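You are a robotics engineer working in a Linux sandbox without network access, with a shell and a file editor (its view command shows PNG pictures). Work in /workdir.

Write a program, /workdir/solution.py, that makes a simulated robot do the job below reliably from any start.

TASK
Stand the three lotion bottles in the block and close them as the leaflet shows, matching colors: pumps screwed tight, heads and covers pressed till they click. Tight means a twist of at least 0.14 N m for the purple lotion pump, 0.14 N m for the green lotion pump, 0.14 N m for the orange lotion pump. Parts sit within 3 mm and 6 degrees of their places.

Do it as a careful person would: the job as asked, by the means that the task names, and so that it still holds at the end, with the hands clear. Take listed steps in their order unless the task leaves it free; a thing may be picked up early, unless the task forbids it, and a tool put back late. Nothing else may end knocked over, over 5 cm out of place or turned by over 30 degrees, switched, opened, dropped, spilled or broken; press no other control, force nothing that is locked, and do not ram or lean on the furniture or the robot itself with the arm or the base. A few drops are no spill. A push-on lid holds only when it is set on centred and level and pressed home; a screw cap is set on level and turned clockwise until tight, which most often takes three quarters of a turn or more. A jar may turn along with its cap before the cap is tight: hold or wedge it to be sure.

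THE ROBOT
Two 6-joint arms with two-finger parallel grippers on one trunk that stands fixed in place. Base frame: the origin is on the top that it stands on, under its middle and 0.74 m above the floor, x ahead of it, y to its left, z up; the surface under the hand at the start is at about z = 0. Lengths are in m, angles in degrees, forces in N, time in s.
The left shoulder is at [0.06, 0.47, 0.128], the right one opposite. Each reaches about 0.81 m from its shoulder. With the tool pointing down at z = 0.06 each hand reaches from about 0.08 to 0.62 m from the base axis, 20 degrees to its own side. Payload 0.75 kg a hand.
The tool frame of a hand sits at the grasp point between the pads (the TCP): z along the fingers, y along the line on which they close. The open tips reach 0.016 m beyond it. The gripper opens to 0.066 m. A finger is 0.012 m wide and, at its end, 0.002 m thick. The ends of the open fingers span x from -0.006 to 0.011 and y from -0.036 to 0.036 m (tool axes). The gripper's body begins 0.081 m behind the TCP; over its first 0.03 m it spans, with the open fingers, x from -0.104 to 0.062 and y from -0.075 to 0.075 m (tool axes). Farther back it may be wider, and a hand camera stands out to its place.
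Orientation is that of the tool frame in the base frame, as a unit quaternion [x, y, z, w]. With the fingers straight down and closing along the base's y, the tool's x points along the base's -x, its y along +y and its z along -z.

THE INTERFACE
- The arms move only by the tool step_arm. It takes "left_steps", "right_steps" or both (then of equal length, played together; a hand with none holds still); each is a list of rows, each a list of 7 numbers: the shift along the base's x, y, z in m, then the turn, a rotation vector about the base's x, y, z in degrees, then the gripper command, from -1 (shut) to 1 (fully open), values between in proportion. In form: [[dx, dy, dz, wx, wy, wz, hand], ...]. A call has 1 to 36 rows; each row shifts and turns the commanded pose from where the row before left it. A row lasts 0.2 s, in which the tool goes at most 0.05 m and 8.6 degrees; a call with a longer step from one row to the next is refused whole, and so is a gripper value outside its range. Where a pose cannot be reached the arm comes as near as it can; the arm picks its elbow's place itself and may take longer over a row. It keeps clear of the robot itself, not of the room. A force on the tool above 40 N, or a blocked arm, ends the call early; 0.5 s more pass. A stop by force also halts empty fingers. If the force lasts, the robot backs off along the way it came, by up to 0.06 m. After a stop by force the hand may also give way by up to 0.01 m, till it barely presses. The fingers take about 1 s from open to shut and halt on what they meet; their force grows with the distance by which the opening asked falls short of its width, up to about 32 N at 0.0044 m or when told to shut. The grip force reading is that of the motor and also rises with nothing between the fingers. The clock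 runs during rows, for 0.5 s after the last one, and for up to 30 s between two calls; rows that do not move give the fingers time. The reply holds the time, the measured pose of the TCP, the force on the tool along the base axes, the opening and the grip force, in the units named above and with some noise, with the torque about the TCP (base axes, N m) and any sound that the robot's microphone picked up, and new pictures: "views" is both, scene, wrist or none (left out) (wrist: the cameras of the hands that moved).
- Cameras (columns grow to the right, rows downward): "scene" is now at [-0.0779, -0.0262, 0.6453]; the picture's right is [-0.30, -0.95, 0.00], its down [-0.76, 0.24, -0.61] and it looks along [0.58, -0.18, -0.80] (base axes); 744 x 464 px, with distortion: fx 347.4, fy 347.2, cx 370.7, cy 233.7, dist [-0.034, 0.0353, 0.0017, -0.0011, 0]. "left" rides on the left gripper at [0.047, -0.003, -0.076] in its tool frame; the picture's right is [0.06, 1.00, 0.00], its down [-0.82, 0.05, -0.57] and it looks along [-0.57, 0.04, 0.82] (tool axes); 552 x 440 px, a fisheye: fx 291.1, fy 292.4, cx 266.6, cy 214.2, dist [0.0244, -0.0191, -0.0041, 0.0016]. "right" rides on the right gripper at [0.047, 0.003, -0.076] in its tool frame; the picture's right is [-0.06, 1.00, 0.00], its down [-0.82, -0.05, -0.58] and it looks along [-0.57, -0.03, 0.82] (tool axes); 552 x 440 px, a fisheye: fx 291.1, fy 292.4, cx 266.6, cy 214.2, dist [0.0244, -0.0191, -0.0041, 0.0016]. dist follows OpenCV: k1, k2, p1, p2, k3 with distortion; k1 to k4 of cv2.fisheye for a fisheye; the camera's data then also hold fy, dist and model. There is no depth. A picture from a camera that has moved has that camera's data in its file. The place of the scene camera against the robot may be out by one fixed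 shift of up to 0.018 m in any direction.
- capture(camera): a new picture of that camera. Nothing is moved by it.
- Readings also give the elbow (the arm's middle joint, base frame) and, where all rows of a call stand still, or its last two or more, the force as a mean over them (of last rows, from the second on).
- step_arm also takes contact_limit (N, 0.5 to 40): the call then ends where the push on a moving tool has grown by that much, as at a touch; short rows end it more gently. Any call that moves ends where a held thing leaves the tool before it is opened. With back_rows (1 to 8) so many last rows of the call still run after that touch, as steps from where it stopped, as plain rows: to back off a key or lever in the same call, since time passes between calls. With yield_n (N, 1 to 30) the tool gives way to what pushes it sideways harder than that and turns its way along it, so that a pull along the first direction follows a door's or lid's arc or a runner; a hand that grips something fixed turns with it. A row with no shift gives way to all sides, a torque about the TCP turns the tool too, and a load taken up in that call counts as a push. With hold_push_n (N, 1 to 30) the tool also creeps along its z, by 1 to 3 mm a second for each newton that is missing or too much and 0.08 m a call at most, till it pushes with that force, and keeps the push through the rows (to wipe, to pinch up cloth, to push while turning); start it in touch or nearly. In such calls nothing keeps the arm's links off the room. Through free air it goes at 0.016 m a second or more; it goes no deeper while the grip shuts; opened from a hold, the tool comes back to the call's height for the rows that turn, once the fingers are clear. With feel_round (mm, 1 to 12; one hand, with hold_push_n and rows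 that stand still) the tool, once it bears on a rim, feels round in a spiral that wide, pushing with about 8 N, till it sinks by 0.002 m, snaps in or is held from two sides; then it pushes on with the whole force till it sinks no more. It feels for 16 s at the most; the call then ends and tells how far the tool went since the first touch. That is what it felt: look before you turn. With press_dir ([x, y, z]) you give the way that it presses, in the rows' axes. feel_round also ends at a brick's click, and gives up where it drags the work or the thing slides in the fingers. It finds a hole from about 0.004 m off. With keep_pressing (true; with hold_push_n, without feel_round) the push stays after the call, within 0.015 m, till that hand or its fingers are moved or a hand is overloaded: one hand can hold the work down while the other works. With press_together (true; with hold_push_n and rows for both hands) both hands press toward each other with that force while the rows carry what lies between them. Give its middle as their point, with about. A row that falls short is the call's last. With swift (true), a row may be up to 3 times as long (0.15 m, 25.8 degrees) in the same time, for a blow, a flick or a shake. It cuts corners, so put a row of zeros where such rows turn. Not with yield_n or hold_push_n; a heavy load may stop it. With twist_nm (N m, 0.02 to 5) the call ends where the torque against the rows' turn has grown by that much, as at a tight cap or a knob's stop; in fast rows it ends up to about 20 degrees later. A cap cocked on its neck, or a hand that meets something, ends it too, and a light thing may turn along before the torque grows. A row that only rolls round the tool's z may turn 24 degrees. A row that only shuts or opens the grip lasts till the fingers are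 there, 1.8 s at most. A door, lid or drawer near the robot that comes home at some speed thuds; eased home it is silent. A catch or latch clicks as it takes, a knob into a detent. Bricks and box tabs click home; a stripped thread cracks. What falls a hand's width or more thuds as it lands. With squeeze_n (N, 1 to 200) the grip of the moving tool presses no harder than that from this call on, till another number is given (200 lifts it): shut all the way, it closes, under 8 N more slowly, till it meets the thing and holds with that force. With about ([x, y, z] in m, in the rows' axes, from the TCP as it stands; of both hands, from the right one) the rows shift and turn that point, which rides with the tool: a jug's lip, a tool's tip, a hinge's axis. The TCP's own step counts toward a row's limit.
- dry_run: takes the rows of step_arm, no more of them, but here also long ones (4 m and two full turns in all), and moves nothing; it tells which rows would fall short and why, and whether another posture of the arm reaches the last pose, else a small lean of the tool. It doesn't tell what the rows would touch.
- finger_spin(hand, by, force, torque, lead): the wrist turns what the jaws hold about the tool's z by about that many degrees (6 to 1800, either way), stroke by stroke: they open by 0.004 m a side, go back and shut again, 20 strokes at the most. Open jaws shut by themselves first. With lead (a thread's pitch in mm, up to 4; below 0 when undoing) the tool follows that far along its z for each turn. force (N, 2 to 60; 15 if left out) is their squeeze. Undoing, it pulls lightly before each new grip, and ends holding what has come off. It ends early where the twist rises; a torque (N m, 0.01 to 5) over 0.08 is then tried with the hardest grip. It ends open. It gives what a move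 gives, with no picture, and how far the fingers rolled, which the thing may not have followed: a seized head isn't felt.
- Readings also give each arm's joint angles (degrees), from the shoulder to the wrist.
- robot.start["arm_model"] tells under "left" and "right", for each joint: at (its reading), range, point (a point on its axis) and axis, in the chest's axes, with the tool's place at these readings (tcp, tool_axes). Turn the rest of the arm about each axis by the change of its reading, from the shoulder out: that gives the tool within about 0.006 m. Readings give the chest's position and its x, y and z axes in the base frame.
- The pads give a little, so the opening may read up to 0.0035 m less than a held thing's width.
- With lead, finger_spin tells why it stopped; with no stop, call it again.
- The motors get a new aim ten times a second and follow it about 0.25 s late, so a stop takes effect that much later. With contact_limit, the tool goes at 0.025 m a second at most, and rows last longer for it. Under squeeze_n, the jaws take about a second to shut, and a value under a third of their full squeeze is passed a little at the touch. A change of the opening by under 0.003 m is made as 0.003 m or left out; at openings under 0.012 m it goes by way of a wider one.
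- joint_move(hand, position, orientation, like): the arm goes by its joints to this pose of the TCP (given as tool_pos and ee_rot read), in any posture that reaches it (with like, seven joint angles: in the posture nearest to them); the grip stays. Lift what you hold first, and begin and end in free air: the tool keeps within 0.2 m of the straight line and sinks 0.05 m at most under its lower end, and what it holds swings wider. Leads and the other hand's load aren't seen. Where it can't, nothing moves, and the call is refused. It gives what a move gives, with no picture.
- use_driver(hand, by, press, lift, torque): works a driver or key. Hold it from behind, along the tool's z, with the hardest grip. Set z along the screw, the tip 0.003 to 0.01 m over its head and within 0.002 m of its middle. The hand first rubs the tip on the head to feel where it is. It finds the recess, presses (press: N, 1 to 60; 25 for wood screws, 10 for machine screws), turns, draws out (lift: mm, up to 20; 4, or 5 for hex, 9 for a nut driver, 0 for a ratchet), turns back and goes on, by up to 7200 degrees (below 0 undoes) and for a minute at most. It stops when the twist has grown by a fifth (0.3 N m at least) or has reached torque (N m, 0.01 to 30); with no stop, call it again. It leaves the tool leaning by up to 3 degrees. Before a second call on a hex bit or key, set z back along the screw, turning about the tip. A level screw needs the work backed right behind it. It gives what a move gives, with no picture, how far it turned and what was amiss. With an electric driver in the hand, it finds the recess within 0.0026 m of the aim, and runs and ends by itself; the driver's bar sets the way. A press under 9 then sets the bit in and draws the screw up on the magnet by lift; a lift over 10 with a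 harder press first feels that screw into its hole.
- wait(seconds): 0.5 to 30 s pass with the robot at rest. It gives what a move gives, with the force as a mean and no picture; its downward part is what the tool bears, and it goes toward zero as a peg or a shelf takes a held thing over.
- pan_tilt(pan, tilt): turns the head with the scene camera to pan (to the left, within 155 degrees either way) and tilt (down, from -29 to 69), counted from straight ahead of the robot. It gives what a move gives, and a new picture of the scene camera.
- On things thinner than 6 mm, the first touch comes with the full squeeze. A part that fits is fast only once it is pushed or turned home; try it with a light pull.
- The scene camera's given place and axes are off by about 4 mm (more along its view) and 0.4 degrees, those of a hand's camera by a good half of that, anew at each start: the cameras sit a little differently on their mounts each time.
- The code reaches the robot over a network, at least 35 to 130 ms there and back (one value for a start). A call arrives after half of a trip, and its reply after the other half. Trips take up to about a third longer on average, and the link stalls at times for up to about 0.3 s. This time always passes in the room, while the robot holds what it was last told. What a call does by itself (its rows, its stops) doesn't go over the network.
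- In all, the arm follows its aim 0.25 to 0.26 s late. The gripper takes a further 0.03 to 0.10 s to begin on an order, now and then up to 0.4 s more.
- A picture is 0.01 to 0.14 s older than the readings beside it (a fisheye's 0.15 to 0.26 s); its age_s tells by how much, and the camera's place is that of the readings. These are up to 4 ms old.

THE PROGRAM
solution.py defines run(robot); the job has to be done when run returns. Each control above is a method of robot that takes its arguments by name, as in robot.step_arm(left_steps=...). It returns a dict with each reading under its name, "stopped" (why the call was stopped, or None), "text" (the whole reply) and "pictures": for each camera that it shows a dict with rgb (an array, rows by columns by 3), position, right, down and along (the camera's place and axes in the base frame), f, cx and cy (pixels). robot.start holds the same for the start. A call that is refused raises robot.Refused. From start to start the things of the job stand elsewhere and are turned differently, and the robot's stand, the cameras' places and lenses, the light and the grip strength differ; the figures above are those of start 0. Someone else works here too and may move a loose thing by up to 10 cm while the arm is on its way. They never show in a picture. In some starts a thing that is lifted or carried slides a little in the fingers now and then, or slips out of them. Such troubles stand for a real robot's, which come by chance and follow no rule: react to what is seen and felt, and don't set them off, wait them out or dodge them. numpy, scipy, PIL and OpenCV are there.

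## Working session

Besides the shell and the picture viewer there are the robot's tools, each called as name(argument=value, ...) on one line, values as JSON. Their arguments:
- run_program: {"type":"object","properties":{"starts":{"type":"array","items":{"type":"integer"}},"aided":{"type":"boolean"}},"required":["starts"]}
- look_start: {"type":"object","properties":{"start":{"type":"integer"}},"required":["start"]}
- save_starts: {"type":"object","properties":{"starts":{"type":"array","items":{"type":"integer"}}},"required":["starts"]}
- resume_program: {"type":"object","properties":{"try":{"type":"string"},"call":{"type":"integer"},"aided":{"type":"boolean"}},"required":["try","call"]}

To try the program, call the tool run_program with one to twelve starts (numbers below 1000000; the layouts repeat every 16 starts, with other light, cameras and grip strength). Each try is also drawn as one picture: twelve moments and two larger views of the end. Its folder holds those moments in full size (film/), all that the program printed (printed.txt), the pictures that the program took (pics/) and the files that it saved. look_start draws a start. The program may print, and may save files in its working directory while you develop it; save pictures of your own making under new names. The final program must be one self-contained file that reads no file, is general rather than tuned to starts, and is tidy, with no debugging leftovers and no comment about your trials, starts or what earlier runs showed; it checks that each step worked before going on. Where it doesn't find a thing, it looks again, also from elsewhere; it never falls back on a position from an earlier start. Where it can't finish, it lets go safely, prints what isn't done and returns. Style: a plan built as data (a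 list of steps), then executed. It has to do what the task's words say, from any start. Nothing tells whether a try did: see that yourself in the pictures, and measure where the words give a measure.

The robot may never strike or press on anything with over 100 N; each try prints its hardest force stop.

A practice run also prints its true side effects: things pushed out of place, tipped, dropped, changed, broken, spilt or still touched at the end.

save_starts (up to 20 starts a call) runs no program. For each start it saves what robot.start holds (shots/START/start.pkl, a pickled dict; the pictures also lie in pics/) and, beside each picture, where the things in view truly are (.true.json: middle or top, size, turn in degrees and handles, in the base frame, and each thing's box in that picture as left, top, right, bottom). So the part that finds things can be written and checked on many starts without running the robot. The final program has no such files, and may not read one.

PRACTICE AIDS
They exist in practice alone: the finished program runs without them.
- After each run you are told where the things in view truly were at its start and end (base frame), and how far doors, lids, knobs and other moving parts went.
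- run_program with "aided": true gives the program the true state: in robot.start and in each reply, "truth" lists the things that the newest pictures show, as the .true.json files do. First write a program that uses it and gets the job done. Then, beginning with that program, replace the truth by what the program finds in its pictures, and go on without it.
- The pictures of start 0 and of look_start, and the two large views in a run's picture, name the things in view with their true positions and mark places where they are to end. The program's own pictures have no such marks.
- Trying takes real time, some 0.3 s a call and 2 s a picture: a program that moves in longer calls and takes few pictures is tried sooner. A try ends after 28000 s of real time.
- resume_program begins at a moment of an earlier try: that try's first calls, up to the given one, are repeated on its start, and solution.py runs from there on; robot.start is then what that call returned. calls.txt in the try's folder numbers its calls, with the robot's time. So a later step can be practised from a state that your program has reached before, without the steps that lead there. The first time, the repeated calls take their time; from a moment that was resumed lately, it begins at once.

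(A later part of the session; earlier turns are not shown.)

View /workdir/tmp/m1.png

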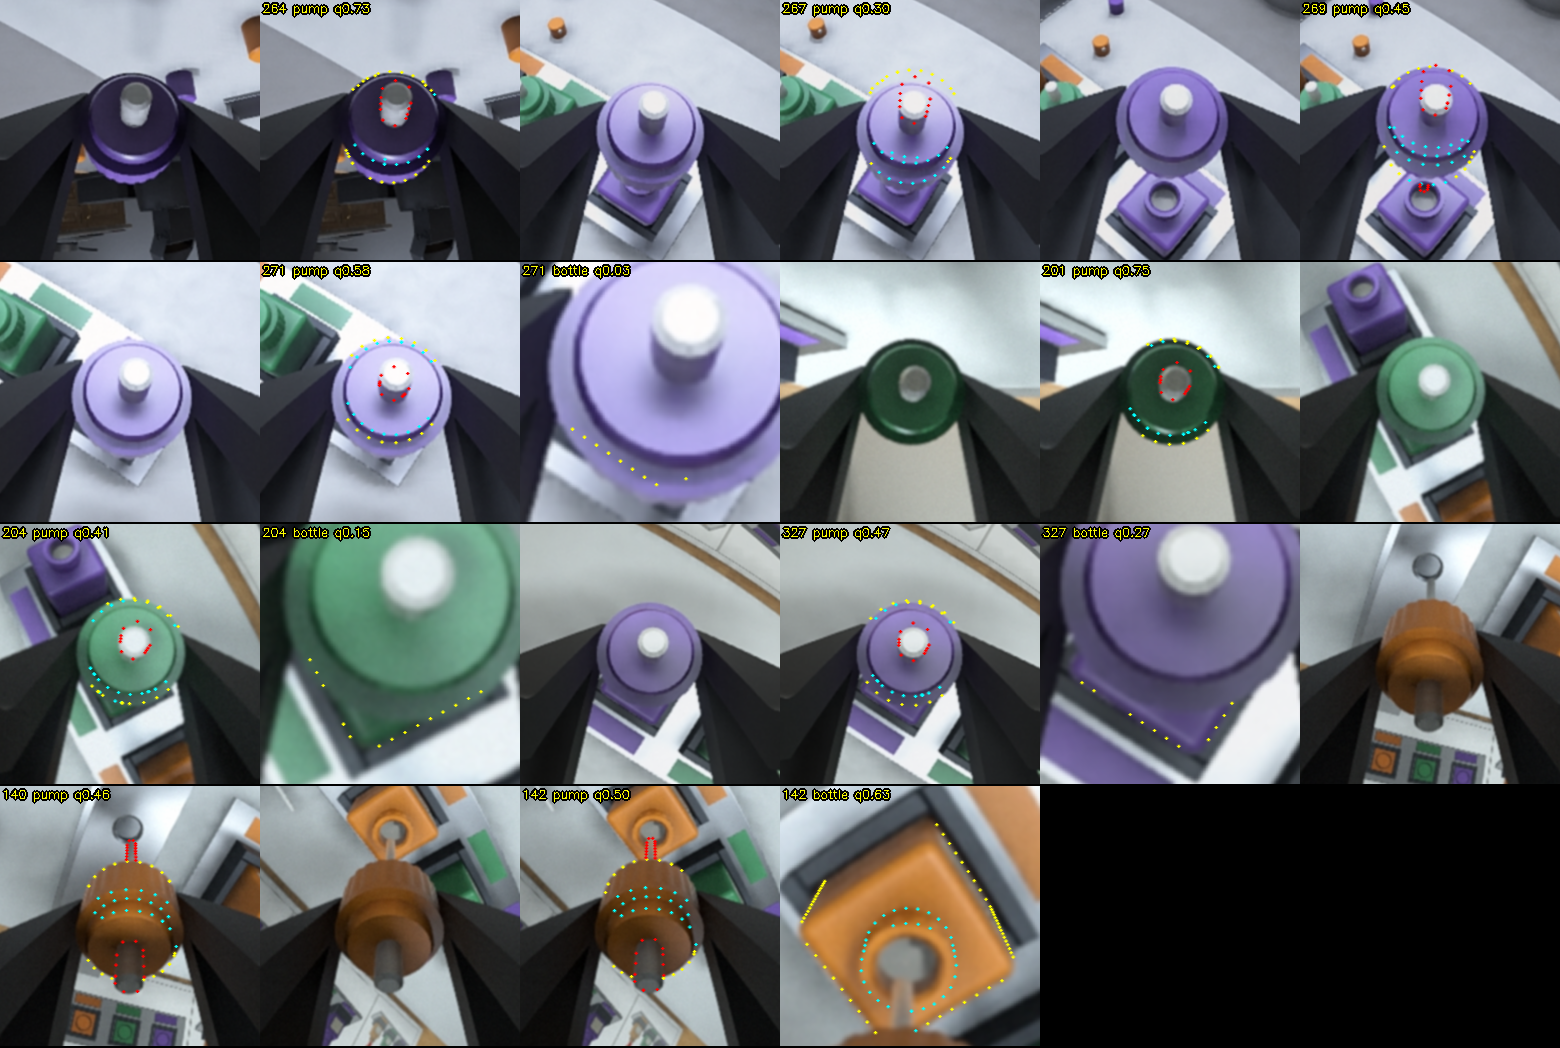

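```bash
cd /workdir && wc -l src/*.py && cat src/g_steps.py
```

```text
  140 src/a_math.py
  177 src/b_camera.py
  315 src/c_fixtures.py
  315 src/d_parts.py
  155 src/e_arm.py
  368 src/f_plan.py
  515 src/g_steps.py
 1985 total


# ---------------------------------------------------------------- the job

@dataclass
class Seat:
    """Where a kind of part ends, and how it gets there. All heights but the first count from that place."""
    height: float  # of its origin over the pocket's floor
    loose: float  # where it rests before it is fastened
    entry: float  # where it can catch on a rim
    clear: float  # where it is free of what is below
    lean: float  # the most that the hand may lean, in degrees
    push: float  # the force with which it is set on
    base: str  # the part that it goes on


SEATS = {"bottle": Seat(0.035, 0.0, 0.0238, 0.038, 46, 5, None),
         "pump": Seat(0.07955, 0.005, 0.01475, 0.085, 61, 5, "bottle"),
         "head": Seat(0.1093, 0.002, 0.0065, 0.026, 46, 14, "pump"),
         "cover": Seat(0.1058, 0.002, 0.006, 0.042, 46, 14, "head")}
RECIPE = (("bottle", ("place",)), ("pump", ("place", "screw")), ("head", ("place", "press")), ("cover", ("place", "press")))
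TWIST, MOST_PRESS = 0.2, 32
TRIES, ROUNDS = 6, 8

PARK = (0.30, 0.42, 0.25, 0, 0)
SURVEY = np.array([(0.22, 0.28, 0.22, -25, 0), (0.36, 0.36, 0.19, -90, 12), (0.47, 0.27, 0.19, -140, -12),
                   (0.42, 0.12, 0.19, -175, -15), (0.40, 0.16, 0.19, -15, -8), (0.25, 0.04, 0.19, 35, -10),
                   (0.30, 0.14, 0.20, 75, -10), (0.12, 0.16, 0.20, 80, 0), (0.15, 0.12, 0.21, -75, 10),
                   (0.25, 0.26, 0.20, -178, -5)])
UNSEEN = box((0.3, 0, 0), (0.32, 0.45, 0.145))


def mirrored(hand, x, y, z, yaw, lean):
    """A tool pose given for the left arm, for either arm."""
    return pose((x, -SIDE[hand] * y, z), downward(-SIDE[hand] * yaw * DEG, lean * DEG))


@dataclass
class Hold:
    """A part in a hand; `grip` is its pose in the tool's axes."""
    arm: Arm
    part: Part
    grip: np.ndarray
    width: float


@dataclass
class Step:
    action: str
    part: Part


class Job:
    def __init__(self, robot):
        self.link, self.calibration = Link(robot), Calibration()
        self.arms = {hand: Arm(self.link, hand, self.calibration) for hand in HANDS}
        self.parts = {(colour, kind): Part(colour, kind) for kind in SHAPES for colour in COLOURS}
        self.hold, self.chance = None, np.random.default_rng(0)

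    # ------------------------------------------------------------ what stands where

    def other(self, arm):
        return next(a for a in self.arms.values() if a is not arm)

    def base(self, part):
        return self.parts.get((part.colour, SEATS[part.kind].base))

    def seat_pose(self, part, above=0.0):
        return self.calibration.place("block") @ pose(POCKETS[part.colour] + (SEATS[part.kind].height + above) * Z)

    def seat(self, part):
        seat = SEATS[part.kind]
        return Site(self.seat_pose(part, seat.loose), np.array([(seat.clear - seat.loose) * Z]), seat.lean * DEG, True)

    def over_seat(self, part):
        """How high the part stands over its final place; infinite if it is anywhere else."""
        if part.T is None:
            return np.inf
        miss = inv(self.seat_pose(part)) @ part.T
        straight = miss[2, 2] > np.cos(9 * DEG) and (part.shape.round or miss[0, 0] > np.cos(6 * DEG))
        return miss[2, 3] if straight and norm(miss[:2, 3]) < 0.004 and miss[2, 3] > -0.004 else np.inf

    def is_set_on(self, part):
        seat = SEATS[part.kind]
        return self.over_seat(part) < (seat.loose + seat.entry) / 2

    def part_solids(self, *without):
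        return [s for part in self.parts.values() if part not in without for s in part.solids]

    def solids(self, *without):
        return self.calibration.solids() + self.part_solids(*without)

    def planner(self, part, extra=()):
        obstacles = [*self.calibration.solids(["block", "rack", "leaflet"]), *self.part_solids(part), *STAND, *WALLS, *extra]
        parked = {hand: arm_solids(other, mirrored(other, *PARK)) for hand, other in zip(HANDS, HANDS[::-1])}
        return Planner(self.calibration, part, obstacles, parked, self.chance if part.failures else None)

    # ------------------------------------------------------------ moving and looking

    def travel(self, arm, T, extra=()):
        """Takes the hand, with what it holds, through free air to T."""
        balls, held = hand_balls(round(max(arm.opening, arm.width), 3)), []
        if self.hold and self.hold.arm is arm:
            held, own = [self.hold.part], self.hold.part.shape.balls
            balls = np.vstack([balls, np.c_[carry(self.hold.grip, own[:, :3]), own[:, 3]]])
        other = self.other(arm)
        solids = [TABLE, *STAND, *WALLS, *self.solids(*held), *arm_solids(other.hand, other.pose), *extra]
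        for margin in (0.022, 0.014, 0.008) if np.isfinite(arm.joints(T)).all() else ():
            path = free_path(arm, arm.joints(T), balls, solids, self.chance, margin)
            if path is not None:
                return arm.follow(path)
        raise Trouble(f"the {arm.hand} arm has no free way")

    def park(self, arm, extra=()):
        T = mirrored(arm.hand, *PARK)
        if norm(arm.pose[:3, 3] - T[:3, 3]) > 0.03:
            arm.opening = min(arm.opening, arm.width)
            self.travel(arm, T, extra)

    def call_in(self, hand):
        """The arm of this hand, with the other one out of its way."""
        self.park(self.other(self.arms[hand]))
        return self.arms[hand]

    def look(self, arm):
        """Takes a picture with the arm's camera and refines the calibration by it."""
        view = View(arm.hand, arm.play(still=2, views="wrist")["pictures"][arm.hand], arm.q)
        view.T = self.calibration.camera(view)
        view.mask_fingers(arm.pose, arm.width)
        view.screens = arm_solids(self.other(arm).hand, self.other(arm).pose)
        if self.hold:
            self.hold.part.T = arm.pose @ self.hold.grip
        self.calibration.drift(arm.hand)
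        view.met = self.calibration.update(view, self.part_solids())
        view.to_arm = self.calibration.camera(view) @ inv(view.T)
        self.calibration.balance(view)
        for part in self.parts.values():
            if part.done:
                part.T = self.seat_pose(part)
        return view

    def watch(self, arm):
        """Takes a picture, in which block and rack have to be where they were."""
        view = self.look(arm)
        for name in ("block", "rack"):
            if len(view.met[name]) >= 40 and view.met[name].mean() < 0.25:
                raise Trouble(f"the {name} is not where it was")
        return view

    def refit(self, part, view, prior):
        """Corrects the part's pose by a picture; the part has to be near if that place is in plain sight."""
        solids = self.solids(part)
        T, quality = fit(part, part.T, [view], solids, prior)
        if quality < 0.5 and not self.is_set_on(part):
            nearby = [shifted(part.T, rot(Z * turn) @ X * far) for turn in ANGLES[::6] for far in (0.007, 0.014)]
            there, better = max((fit(part, start, [view], solids, prior) for start in nearby), key=lambda f: f[1])
            T, quality = (there, better) if better > max(quality + 0.15, 0.5) else (T, quality)
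        self.note("refit", part, T, quality)
        if quality > 0.33:
            part.T = T
        elif (outline(part, part.T, view, solids)[:, 9:11] == 0).all(1).sum() >= 12:
            raise Trouble(f"the {part} is not where it should be")

    def check_hold(self, view):
        """Measures how the part sits in the fingers. Returns how far it has slid, at its ends."""
        hold, part = self.hold, self.hold.part
        if abs(hold.arm.width + 0.001 - hold.width) > 0.004:
            raise Trouble(f"the {part} is not in the fingers")
        tool, pads, solids = inv(view.to_arm) @ hold.arm.pose, pose((PAD_MIDDLE, 0, 0.01)), self.solids(part)

        def fit_from(slide, turn, shift):
            prior = spread((1, turn, 1), (shift, 0.0006, shift), tool[:3, :3])
            return fit(part, tool @ pads @ slide @ inv(pads) @ hold.grip, [view], solids, prior)

        T, quality = fit_from(np.eye(4), 3, 0.002)
        self.note("hold", part, T, quality, tool @ hold.grip)
        if quality < 0.55:
            slides = [pose(shift, rot(Y * turn * DEG)) for turn in (0, -12, 12, -25, 25, -45, 45, -70, 70)
                      for shift in 0.006 * np.array([0 * Z, Z, X, -X])]
            slid, better = max((fit_from(slide, 6, 0.003) for slide in slides), key=lambda f: f[1])
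            self.note("hold", part, slid, better, tool @ hold.grip)
            T = slid if better > max(quality + 0.15, 0.42) else T if quality > 0.3 else tool @ hold.grip
        ends = np.outer([part.shape.bottom, part.shape.top], Z)
        before, hold.grip = hold.grip, inv(tool) @ T
        return norm(carry(hold.grip, ends) - carry(before, ends)).max()

    def look_at(self, part, side):
        hand, tool = self.planner(part).viewpoint(side)
        arm = self.call_in(hand)
        arm.opening = FULL_OPENING
        self.travel(arm, tool)
        return self.look(arm)

    def survey(self, anew):
        """Looks over the whole table with the head, then with each hand; `anew` shifts the viewpoints."""
        for arm in self.arms.values():
            self.park(arm, [UNSEEN])
        pan = 4 + anew * self.chance.uniform(-4, 4)
        overview = View("scene", self.link.call("pan_tilt", pan=pan, tilt=54)["pictures"]["scene"])
        self.calibration.balance(overview)
        for name in FIXTURES:
            if not self.calibration.confirm_fixture(overview, name) and not self.calibration.find_fixture(overview, name):
                raise Trouble(f"the {name} was not found")
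        views = [overview]
        for arm in self.arms.values():
            arm.opening = FULL_OPENING
            for stop in SURVEY + anew * self.chance.uniform(-1, 1, SURVEY.shape) * [0.025, 0.04, 0, 12, 4]:
                with contextlib.suppress(Trouble):
                    self.travel(arm, mirrored(arm.hand, *stop), [UNSEEN])
                    views.append(self.look(arm))
            self.park(arm, [UNSEEN])
        for view in views:
            self.calibration.update(view, keep=False)
            self.calibration.balance(view)
        self.find(self.review(views), views)

    def review(self, views):
        """Confirms the parts that are known, from the top of each bottle down. Returns the others."""
        lost = []
        for colour in COLOURS:
            capped = False
            for part in (self.parts[colour, kind] for kind in reversed(SHAPES)):
                if not (capped and part.done) and not self.confirm(part, views):
                    part.T, part.done = None, False
                    lost.append(part)
                capped |= self.is_set_on(part)
        return lost

    def confirm(self, part, views):
        """Whether the part is still about where it was last; refines its pose."""
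        if part.T is None:
            return False
        solids = self.solids(part)
        T, quality = fit(part, part.T, best_views(part.middle, views, solids, 6), solids, spread(8, 0.006))
        self.note("confirm", part, T, quality)
        part.T = T
        part.done &= self.is_set_on(part)
        return quality > (0.4 if part.done else 0.5)

    def find(self, parts, views):
        """Searches for the parts, and looks closely at those whose label or open end is in doubt."""
        find_parts({part: self.seat_pose(part, SEATS[part.kind].loose) for part in parts}, views, self.solids())
        for part in (p for p in parts if p.T is not None):
            faces = [-Z, Z] if part.shape.round else [-X, X, -Y, Y]
            for side in [part.T[:3, :3] @ face for face in faces]:
                if orient(part, views, self.solids(part)) < 0.6 and side[2] > -0.5:
                    with contextlib.suppress(Trouble):
                        views.append(self.look_at(part, side))
            self.note("found", part, part.T, part.quality, orient(part, views, self.solids(part)))

    # ------------------------------------------------------------ handling

    def aim(self, arm, part, tool, opening):
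        """Takes the open hand to before the part. Returns the tool pose, corrected by a look from there."""
        arm.opening = opening
        self.travel(arm, withdrawn(part.shape, tool))
        view, before = self.watch(arm), part.T
        self.refit(part, view, spread((0.7, 0.7, 5) if part.upright else (2, 2, 5), (0.003, 0.003, 0.001)))
        return view.to_arm @ part.T @ inv(before) @ tool

    def reach_for(self, arm, part, tool):
        near = withdrawn(part.shape, tool, 0.6)
        arm.move(near)
        arm.settle(near, 0.0015, 0.003, 2)
        arm.move(withdrawn(part.shape, tool, 0.04), 0.005)
        arm.settle(tool, 0.001, 0.0012)

    def grip(self, arm, part, width):
        arm.set_jaws(0, squeeze_n=part.shape.squeeze)
        if abs(arm.width + 0.001 - width) > 0.003:
            raise Trouble(f"the fingers did not close on the {part} as they should")

    def pick(self, part, direct=True):
        """Lifts the part with the grasp that its route begins with. Returns the site to take it to."""
        for _ in range(3):
            site, grasp, goal = self.planner(part).route(self.seat(part), direct)
            arm, part.T = self.call_in(grasp.hand), site.T
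            tool = self.aim(arm, part, grasp.tool, grasp.opening)
            if norm(tool[:3, 3] - grasp.tool[:3, 3]) < 0.005:
                break
        else:
            raise Trouble(f"the {part} does not keep still")
        self.reach_for(arm, part, tool)
        self.grip(arm, part, grasp.width)
        tool = arm.pose
        grip = inv(tool) @ part.T
        grip[1, 3] -= carry(grip, grip[:3, 2] @ (PAD_MIDDLE * X + 0.01 * Z - grip[:3, 3]) * Z)[1]
        self.hold, arm.load = Hold(arm, part, grip, grasp.width), part.shape.weight
        for shift in site.way_out:
            arm.move(shifted(tool, shift), 0.006)
        self.check_hold(self.look(arm))
        return goal if np.isfinite(self.planner(part).release(self.hold, goal).cost) else self.spare_site()

    def spare_site(self):
        """The free spot on which the held part can best be set down."""
        planner = self.planner(self.hold.part)
        sites = planner.stations()
        costs = [planner.release(self.hold, site).cost for site in sites]
        if not np.isfinite(costs).any():
            raise Trouble(f"there is no room for the {self.hold.part}")
        return sites[np.argmin(costs)]

    def carry_to(self, site):
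        """Takes the held part to above a site. Returns how to leave it there, and the view from above."""
        hold = self.hold
        for _ in range(3):
            release = self.planner(hold.part).release(hold, site)
            if not np.isfinite(release.cost):
                break
            placed = release.tool @ hold.grip
            self.travel(hold.arm, shifted(release.tool, site.way_out[-1]))
            view = self.watch(hold.arm)
            if self.check_hold(view) < 0.005:
                release.tool = placed @ inv(hold.grip)
                return release, view
        raise Trouble(f"the {hold.part} sits badly in the fingers")

    def lower(self, arm, tool, above):
        """Goes straight down to a height over a tool pose, and arrives there going down."""
        arm.move(pose((*tool[:2, 3], arm.pose[2, 3] - 0.003), tool[:3, :3]), 0.003)
        arm.move(shifted(tool, (above + 0.006) * Z), 0.006)
        arm.settle(shifted(tool, (above + 0.005) * Z), 0.0006, 0.0015)
        arm.move(shifted(tool, above * Z), 0.002)

    def let_go(self, opening):
        """Opens the hand, draws it back and sees where the part has come to rest."""
        arm, part = self.hold.arm, self.hold.part
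        part.T, tool = arm.pose @ self.hold.grip, arm.pose
        arm.set_jaws(opening)
        self.hold, arm.load = None, 0.0
        arm.move(withdrawn(part.shape, tool))
        return self.look(arm)

    def set_down(self, site):
        part = self.hold.part
        release, _ = self.carry_to(site)
        self.lower(self.hold.arm, release.tool, 0.0)
        placed = release.tool @ self.hold.grip
        view = self.let_go(release.opening)
        part.T = placed
        self.refit(part, view, spread((2, 2, 8), (0.006, 0.006, 0.001)))

    def set_on(self, site):
        """Puts the held part into its pocket, or onto the part below it, feeling for the fit."""
        arm, part = self.hold.arm, self.hold.part
        seat, base, snaps = SEATS[part.kind], self.base(part), self.link.snaps
        for _ in range(3):
            release, view = self.carry_to(site)
            target = self.seat_pose(part, seat.loose)
            if base:
                self.refit(base, view, spread(0.5, (0.001, 0.001, 0.0005)))
                target = shifted(target, (base.middle - self.seat_pose(base)[:3, 3]) * [1, 1, 0])
            tool = view.to_arm @ target @ inv(site.T) @ release.tool
            self.lower(arm, tool, seat.entry - seat.loose + 0.002)
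            reply = arm.push(seat.push, feel_round=3)
            clicked = self.link.snaps > snaps
            self.note("felt", part, arm.pose, 0, tool, reply)
            if clicked or arm.pose[2, 3] - tool[2, 3] < (seat.entry - seat.loose) / 2:
                break
            arm.move(shifted(arm.pose, site.way_out[-1] - (seat.entry - seat.loose) * Z), 0.006)
        else:
            raise Trouble(f"the {part} does not go in")
        view = self.let_go(release.opening)
        part.T = self.seat_pose(part, 0 if clicked else seat.loose)
        self.refit(part, view, spread(2, (0.001, 0.001, 0.006)))
        if not self.is_set_on(part):
            raise Trouble(f"the {part} does not sit right")
        part.done = clicked or base is None

    def recover(self):
        """Sets down what a hand holds, and takes both hands out of the way."""
        hold = self.hold
        if hold and hold.arm.width > 0.002:
            with contextlib.suppress(Trouble):
                self.put_away(hold)
        self.hold = None
        for arm in self.arms.values():
            arm.load = 0.0
            with contextlib.suppress(Trouble):
                if arm.opening == 0 and arm.width > 0.002:
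                    arm.set_jaws(min(arm.width + 0.012, FULL_OPENING))
                if arm.pose[2, 3] < 0.17:
                    arm.move(arm.pose @ pose(-0.04 * Z))

    def put_away(self, hold):
        release = self.planner(hold.part).release(hold, self.spare_site())
        self.travel(hold.arm, shifted(release.tool, 0.035 * Z))
        hold.arm.move(release.tool, 0.003, may_stop=True)
        self.let_go(release.opening)

    # ------------------------------------------------------------ the steps of the plan

    def set_aside(self, part):
        """Moves a part to a free spot while it can still be reached."""
        self.set_down(self.pick(part, direct=False))

    def place(self, part):
        for _ in range(5):
            if self.is_set_on(part):
                part.done |= part.kind == "bottle"
                return
            site = self.pick(part)
            (self.set_on if site.seat else self.set_down)(site)
        raise Trouble(f"the {part} did not get to its place")

    def screw(self, part):
        """Turns the pump clockwise, stroke by stroke, until it resists the full twist again and again."""
        middle = np.r_[part.middle[:2], self.seat_pose(part)[2, 3]]
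        hand, tools = self.planner(part).stroke(middle)
        arm, width, turns = self.call_in(hand), part.shape.grips[0][2], inv(tools[0]) @ tools
        start = pose(self.aim(arm, part, tools[0], width + 0.016)[:3, 3], tools[0, :3, :3])
        self.reach_for(arm, part, start)
        turned, stalls = 0.0, 0
        while turned < 7 * np.pi:
            self.grip(arm, part, width)
            path = arm.pose @ turns
            reply = arm.trace(path[1:], may_stop=True, twist_nm=TWIST)
            reached = norm(arm.pose[:3, 0] - path[:, :3, 0]).argmin()
            angle = reached * (ANGLES[1] - ANGLES[0])
            self.note("stroke", part, arm.pose, angle / DEG, path[reached], reply)
            turned, stalls = turned + angle, bool(reply["stopped"]) * (1 + stalls * (angle < 30 * DEG))
            arm.set_jaws(width + 0.016)
            if stalls >= (2 if turned > 2.5 * np.pi else 3):
                break
            arm.trace(arm.pose @ inv(turns[reached]) @ turns[reached::-1])
            arm.settle(start, 0.002, 0.0025, 3)
        arm.move(withdrawn(part.shape, arm.pose))
        part.T = self.seat_pose(part)
        self.refit(part, self.look(arm), spread(1, (0.0007, 0.0007, 0.006)))
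        if stalls < 2 or self.over_seat(part) > 0.0025:
            raise Trouble(f"the {part} is not screwed down")
        part.done = True

    def press(self, part):
        """Presses on the part with shut fingers, harder each time, until it clicks."""
        if part.done:
            return
        site = Site(pose(part.middle), np.array([0.02 * Z]), 31 * DEG, True)
        tips = np.array([grasp_pose((part.shape.top + 0.001, 0), 0, lean) for lean in ANGLES[20:29]])
        grasp = self.planner(part).choose(site, (site.T @ about_axis(part.shape) @ tips[:, None]).reshape(-1, 4, 4), 0)
        if not np.isfinite(grasp.cost):
            raise Trouble(f"no hand can press the {part}")
        arm, snaps = self.call_in(grasp.hand), self.link.snaps
        arm.opening = 0
        self.travel(arm, shifted(grasp.tool, 0.025 * Z))
        self.lower(arm, grasp.tool, 0.002)
        for force in (15, 23, MOST_PRESS):
            if self.link.snaps == snaps:
                self.note("press", part, arm.pose, force, grasp.tool, arm.push(force, 12))
        arm.move(shifted(arm.pose, 0.04 * Z))
        arm.set_jaws(FULL_OPENING)
        self.refit(part, self.look(arm), spread(1, (0.0007, 0.0007, 0.006)))
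        if self.link.snaps == snaps and self.over_seat(part) > 0.0012:
            raise Trouble(f"the {part} did not click")
        part.done = True

    def note(self, *things):
        pass

    # ------------------------------------------------------------ the plan

    def in_the_way(self):
        """The loose parts that will be much harder to take once the bottles stand in the block."""
        bottles = [p for p in self.parts.values() if p.kind == "bottle" and not p.done]
        standing = [s.placed(self.seat_pose(p)) for p in bottles for s in p.shape.solids]
        near = [p for p in self.parts.values() if p.kind != "bottle" and not p.done and p.T is not None
                and any(s.distance(p.middle) < 0.1 for s in standing)]
        return [p for p in near if self.planner(p, standing).difficulty > max(self.planner(p).difficulty + 0.4, 0.9)]

    def is_due(self, part):
        """Whether the part is still to be done, and neither it nor a part below it has been given up."""
        base = self.base(part)
        return not part.done and part.failures < TRIES and (base is None or base.done or self.is_due(base))

    def plan(self):
        """The steps that are left, in the leaflet's order; within a kind, the easiest part goes first."""
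        steps = [Step("set_aside", part) for part in self.in_the_way() if part.failures < 2]
        for kind, actions in RECIPE:
            parts = [p for p in self.parts.values() if p.kind == kind and self.is_due(p)]
            parts.sort(key=lambda p: (p.failures, 9 if p.T is None else self.planner(p).difficulty))
            steps += [Step(action, part) for part in parts for action in actions]
        return steps

    def execute(self, steps):
        for step in steps:
            try:
                if step.part.T is None:
                    raise Trouble(f"the {step.part} was not found")
                self.note("step", step.part, step.action)
                getattr(self, step.action)(step.part)
            except Trouble:
                step.part.failures += 1
                raise

    def work(self):
        """Looks, plans and acts until a last look shows that nothing is left to do."""
        for attempt in range(ROUNDS):
            try:
                self.survey(anew=attempt > 0)
                steps = self.plan()
                if not steps:
                    break
                self.execute(steps)
            except Trouble as trouble:
                print(f"Looking again: {trouble}.")
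                self.recover()
        for arm in self.arms.values():
            with contextlib.suppress(Trouble):
                self.park(arm)
        left = [str(part) for part in self.parts.values() if not part.done]
        print("Not done: " + ", ".join(left) + "." if left else "All three bottles are closed.")


def run(robot):
    Job(robot).work()
```

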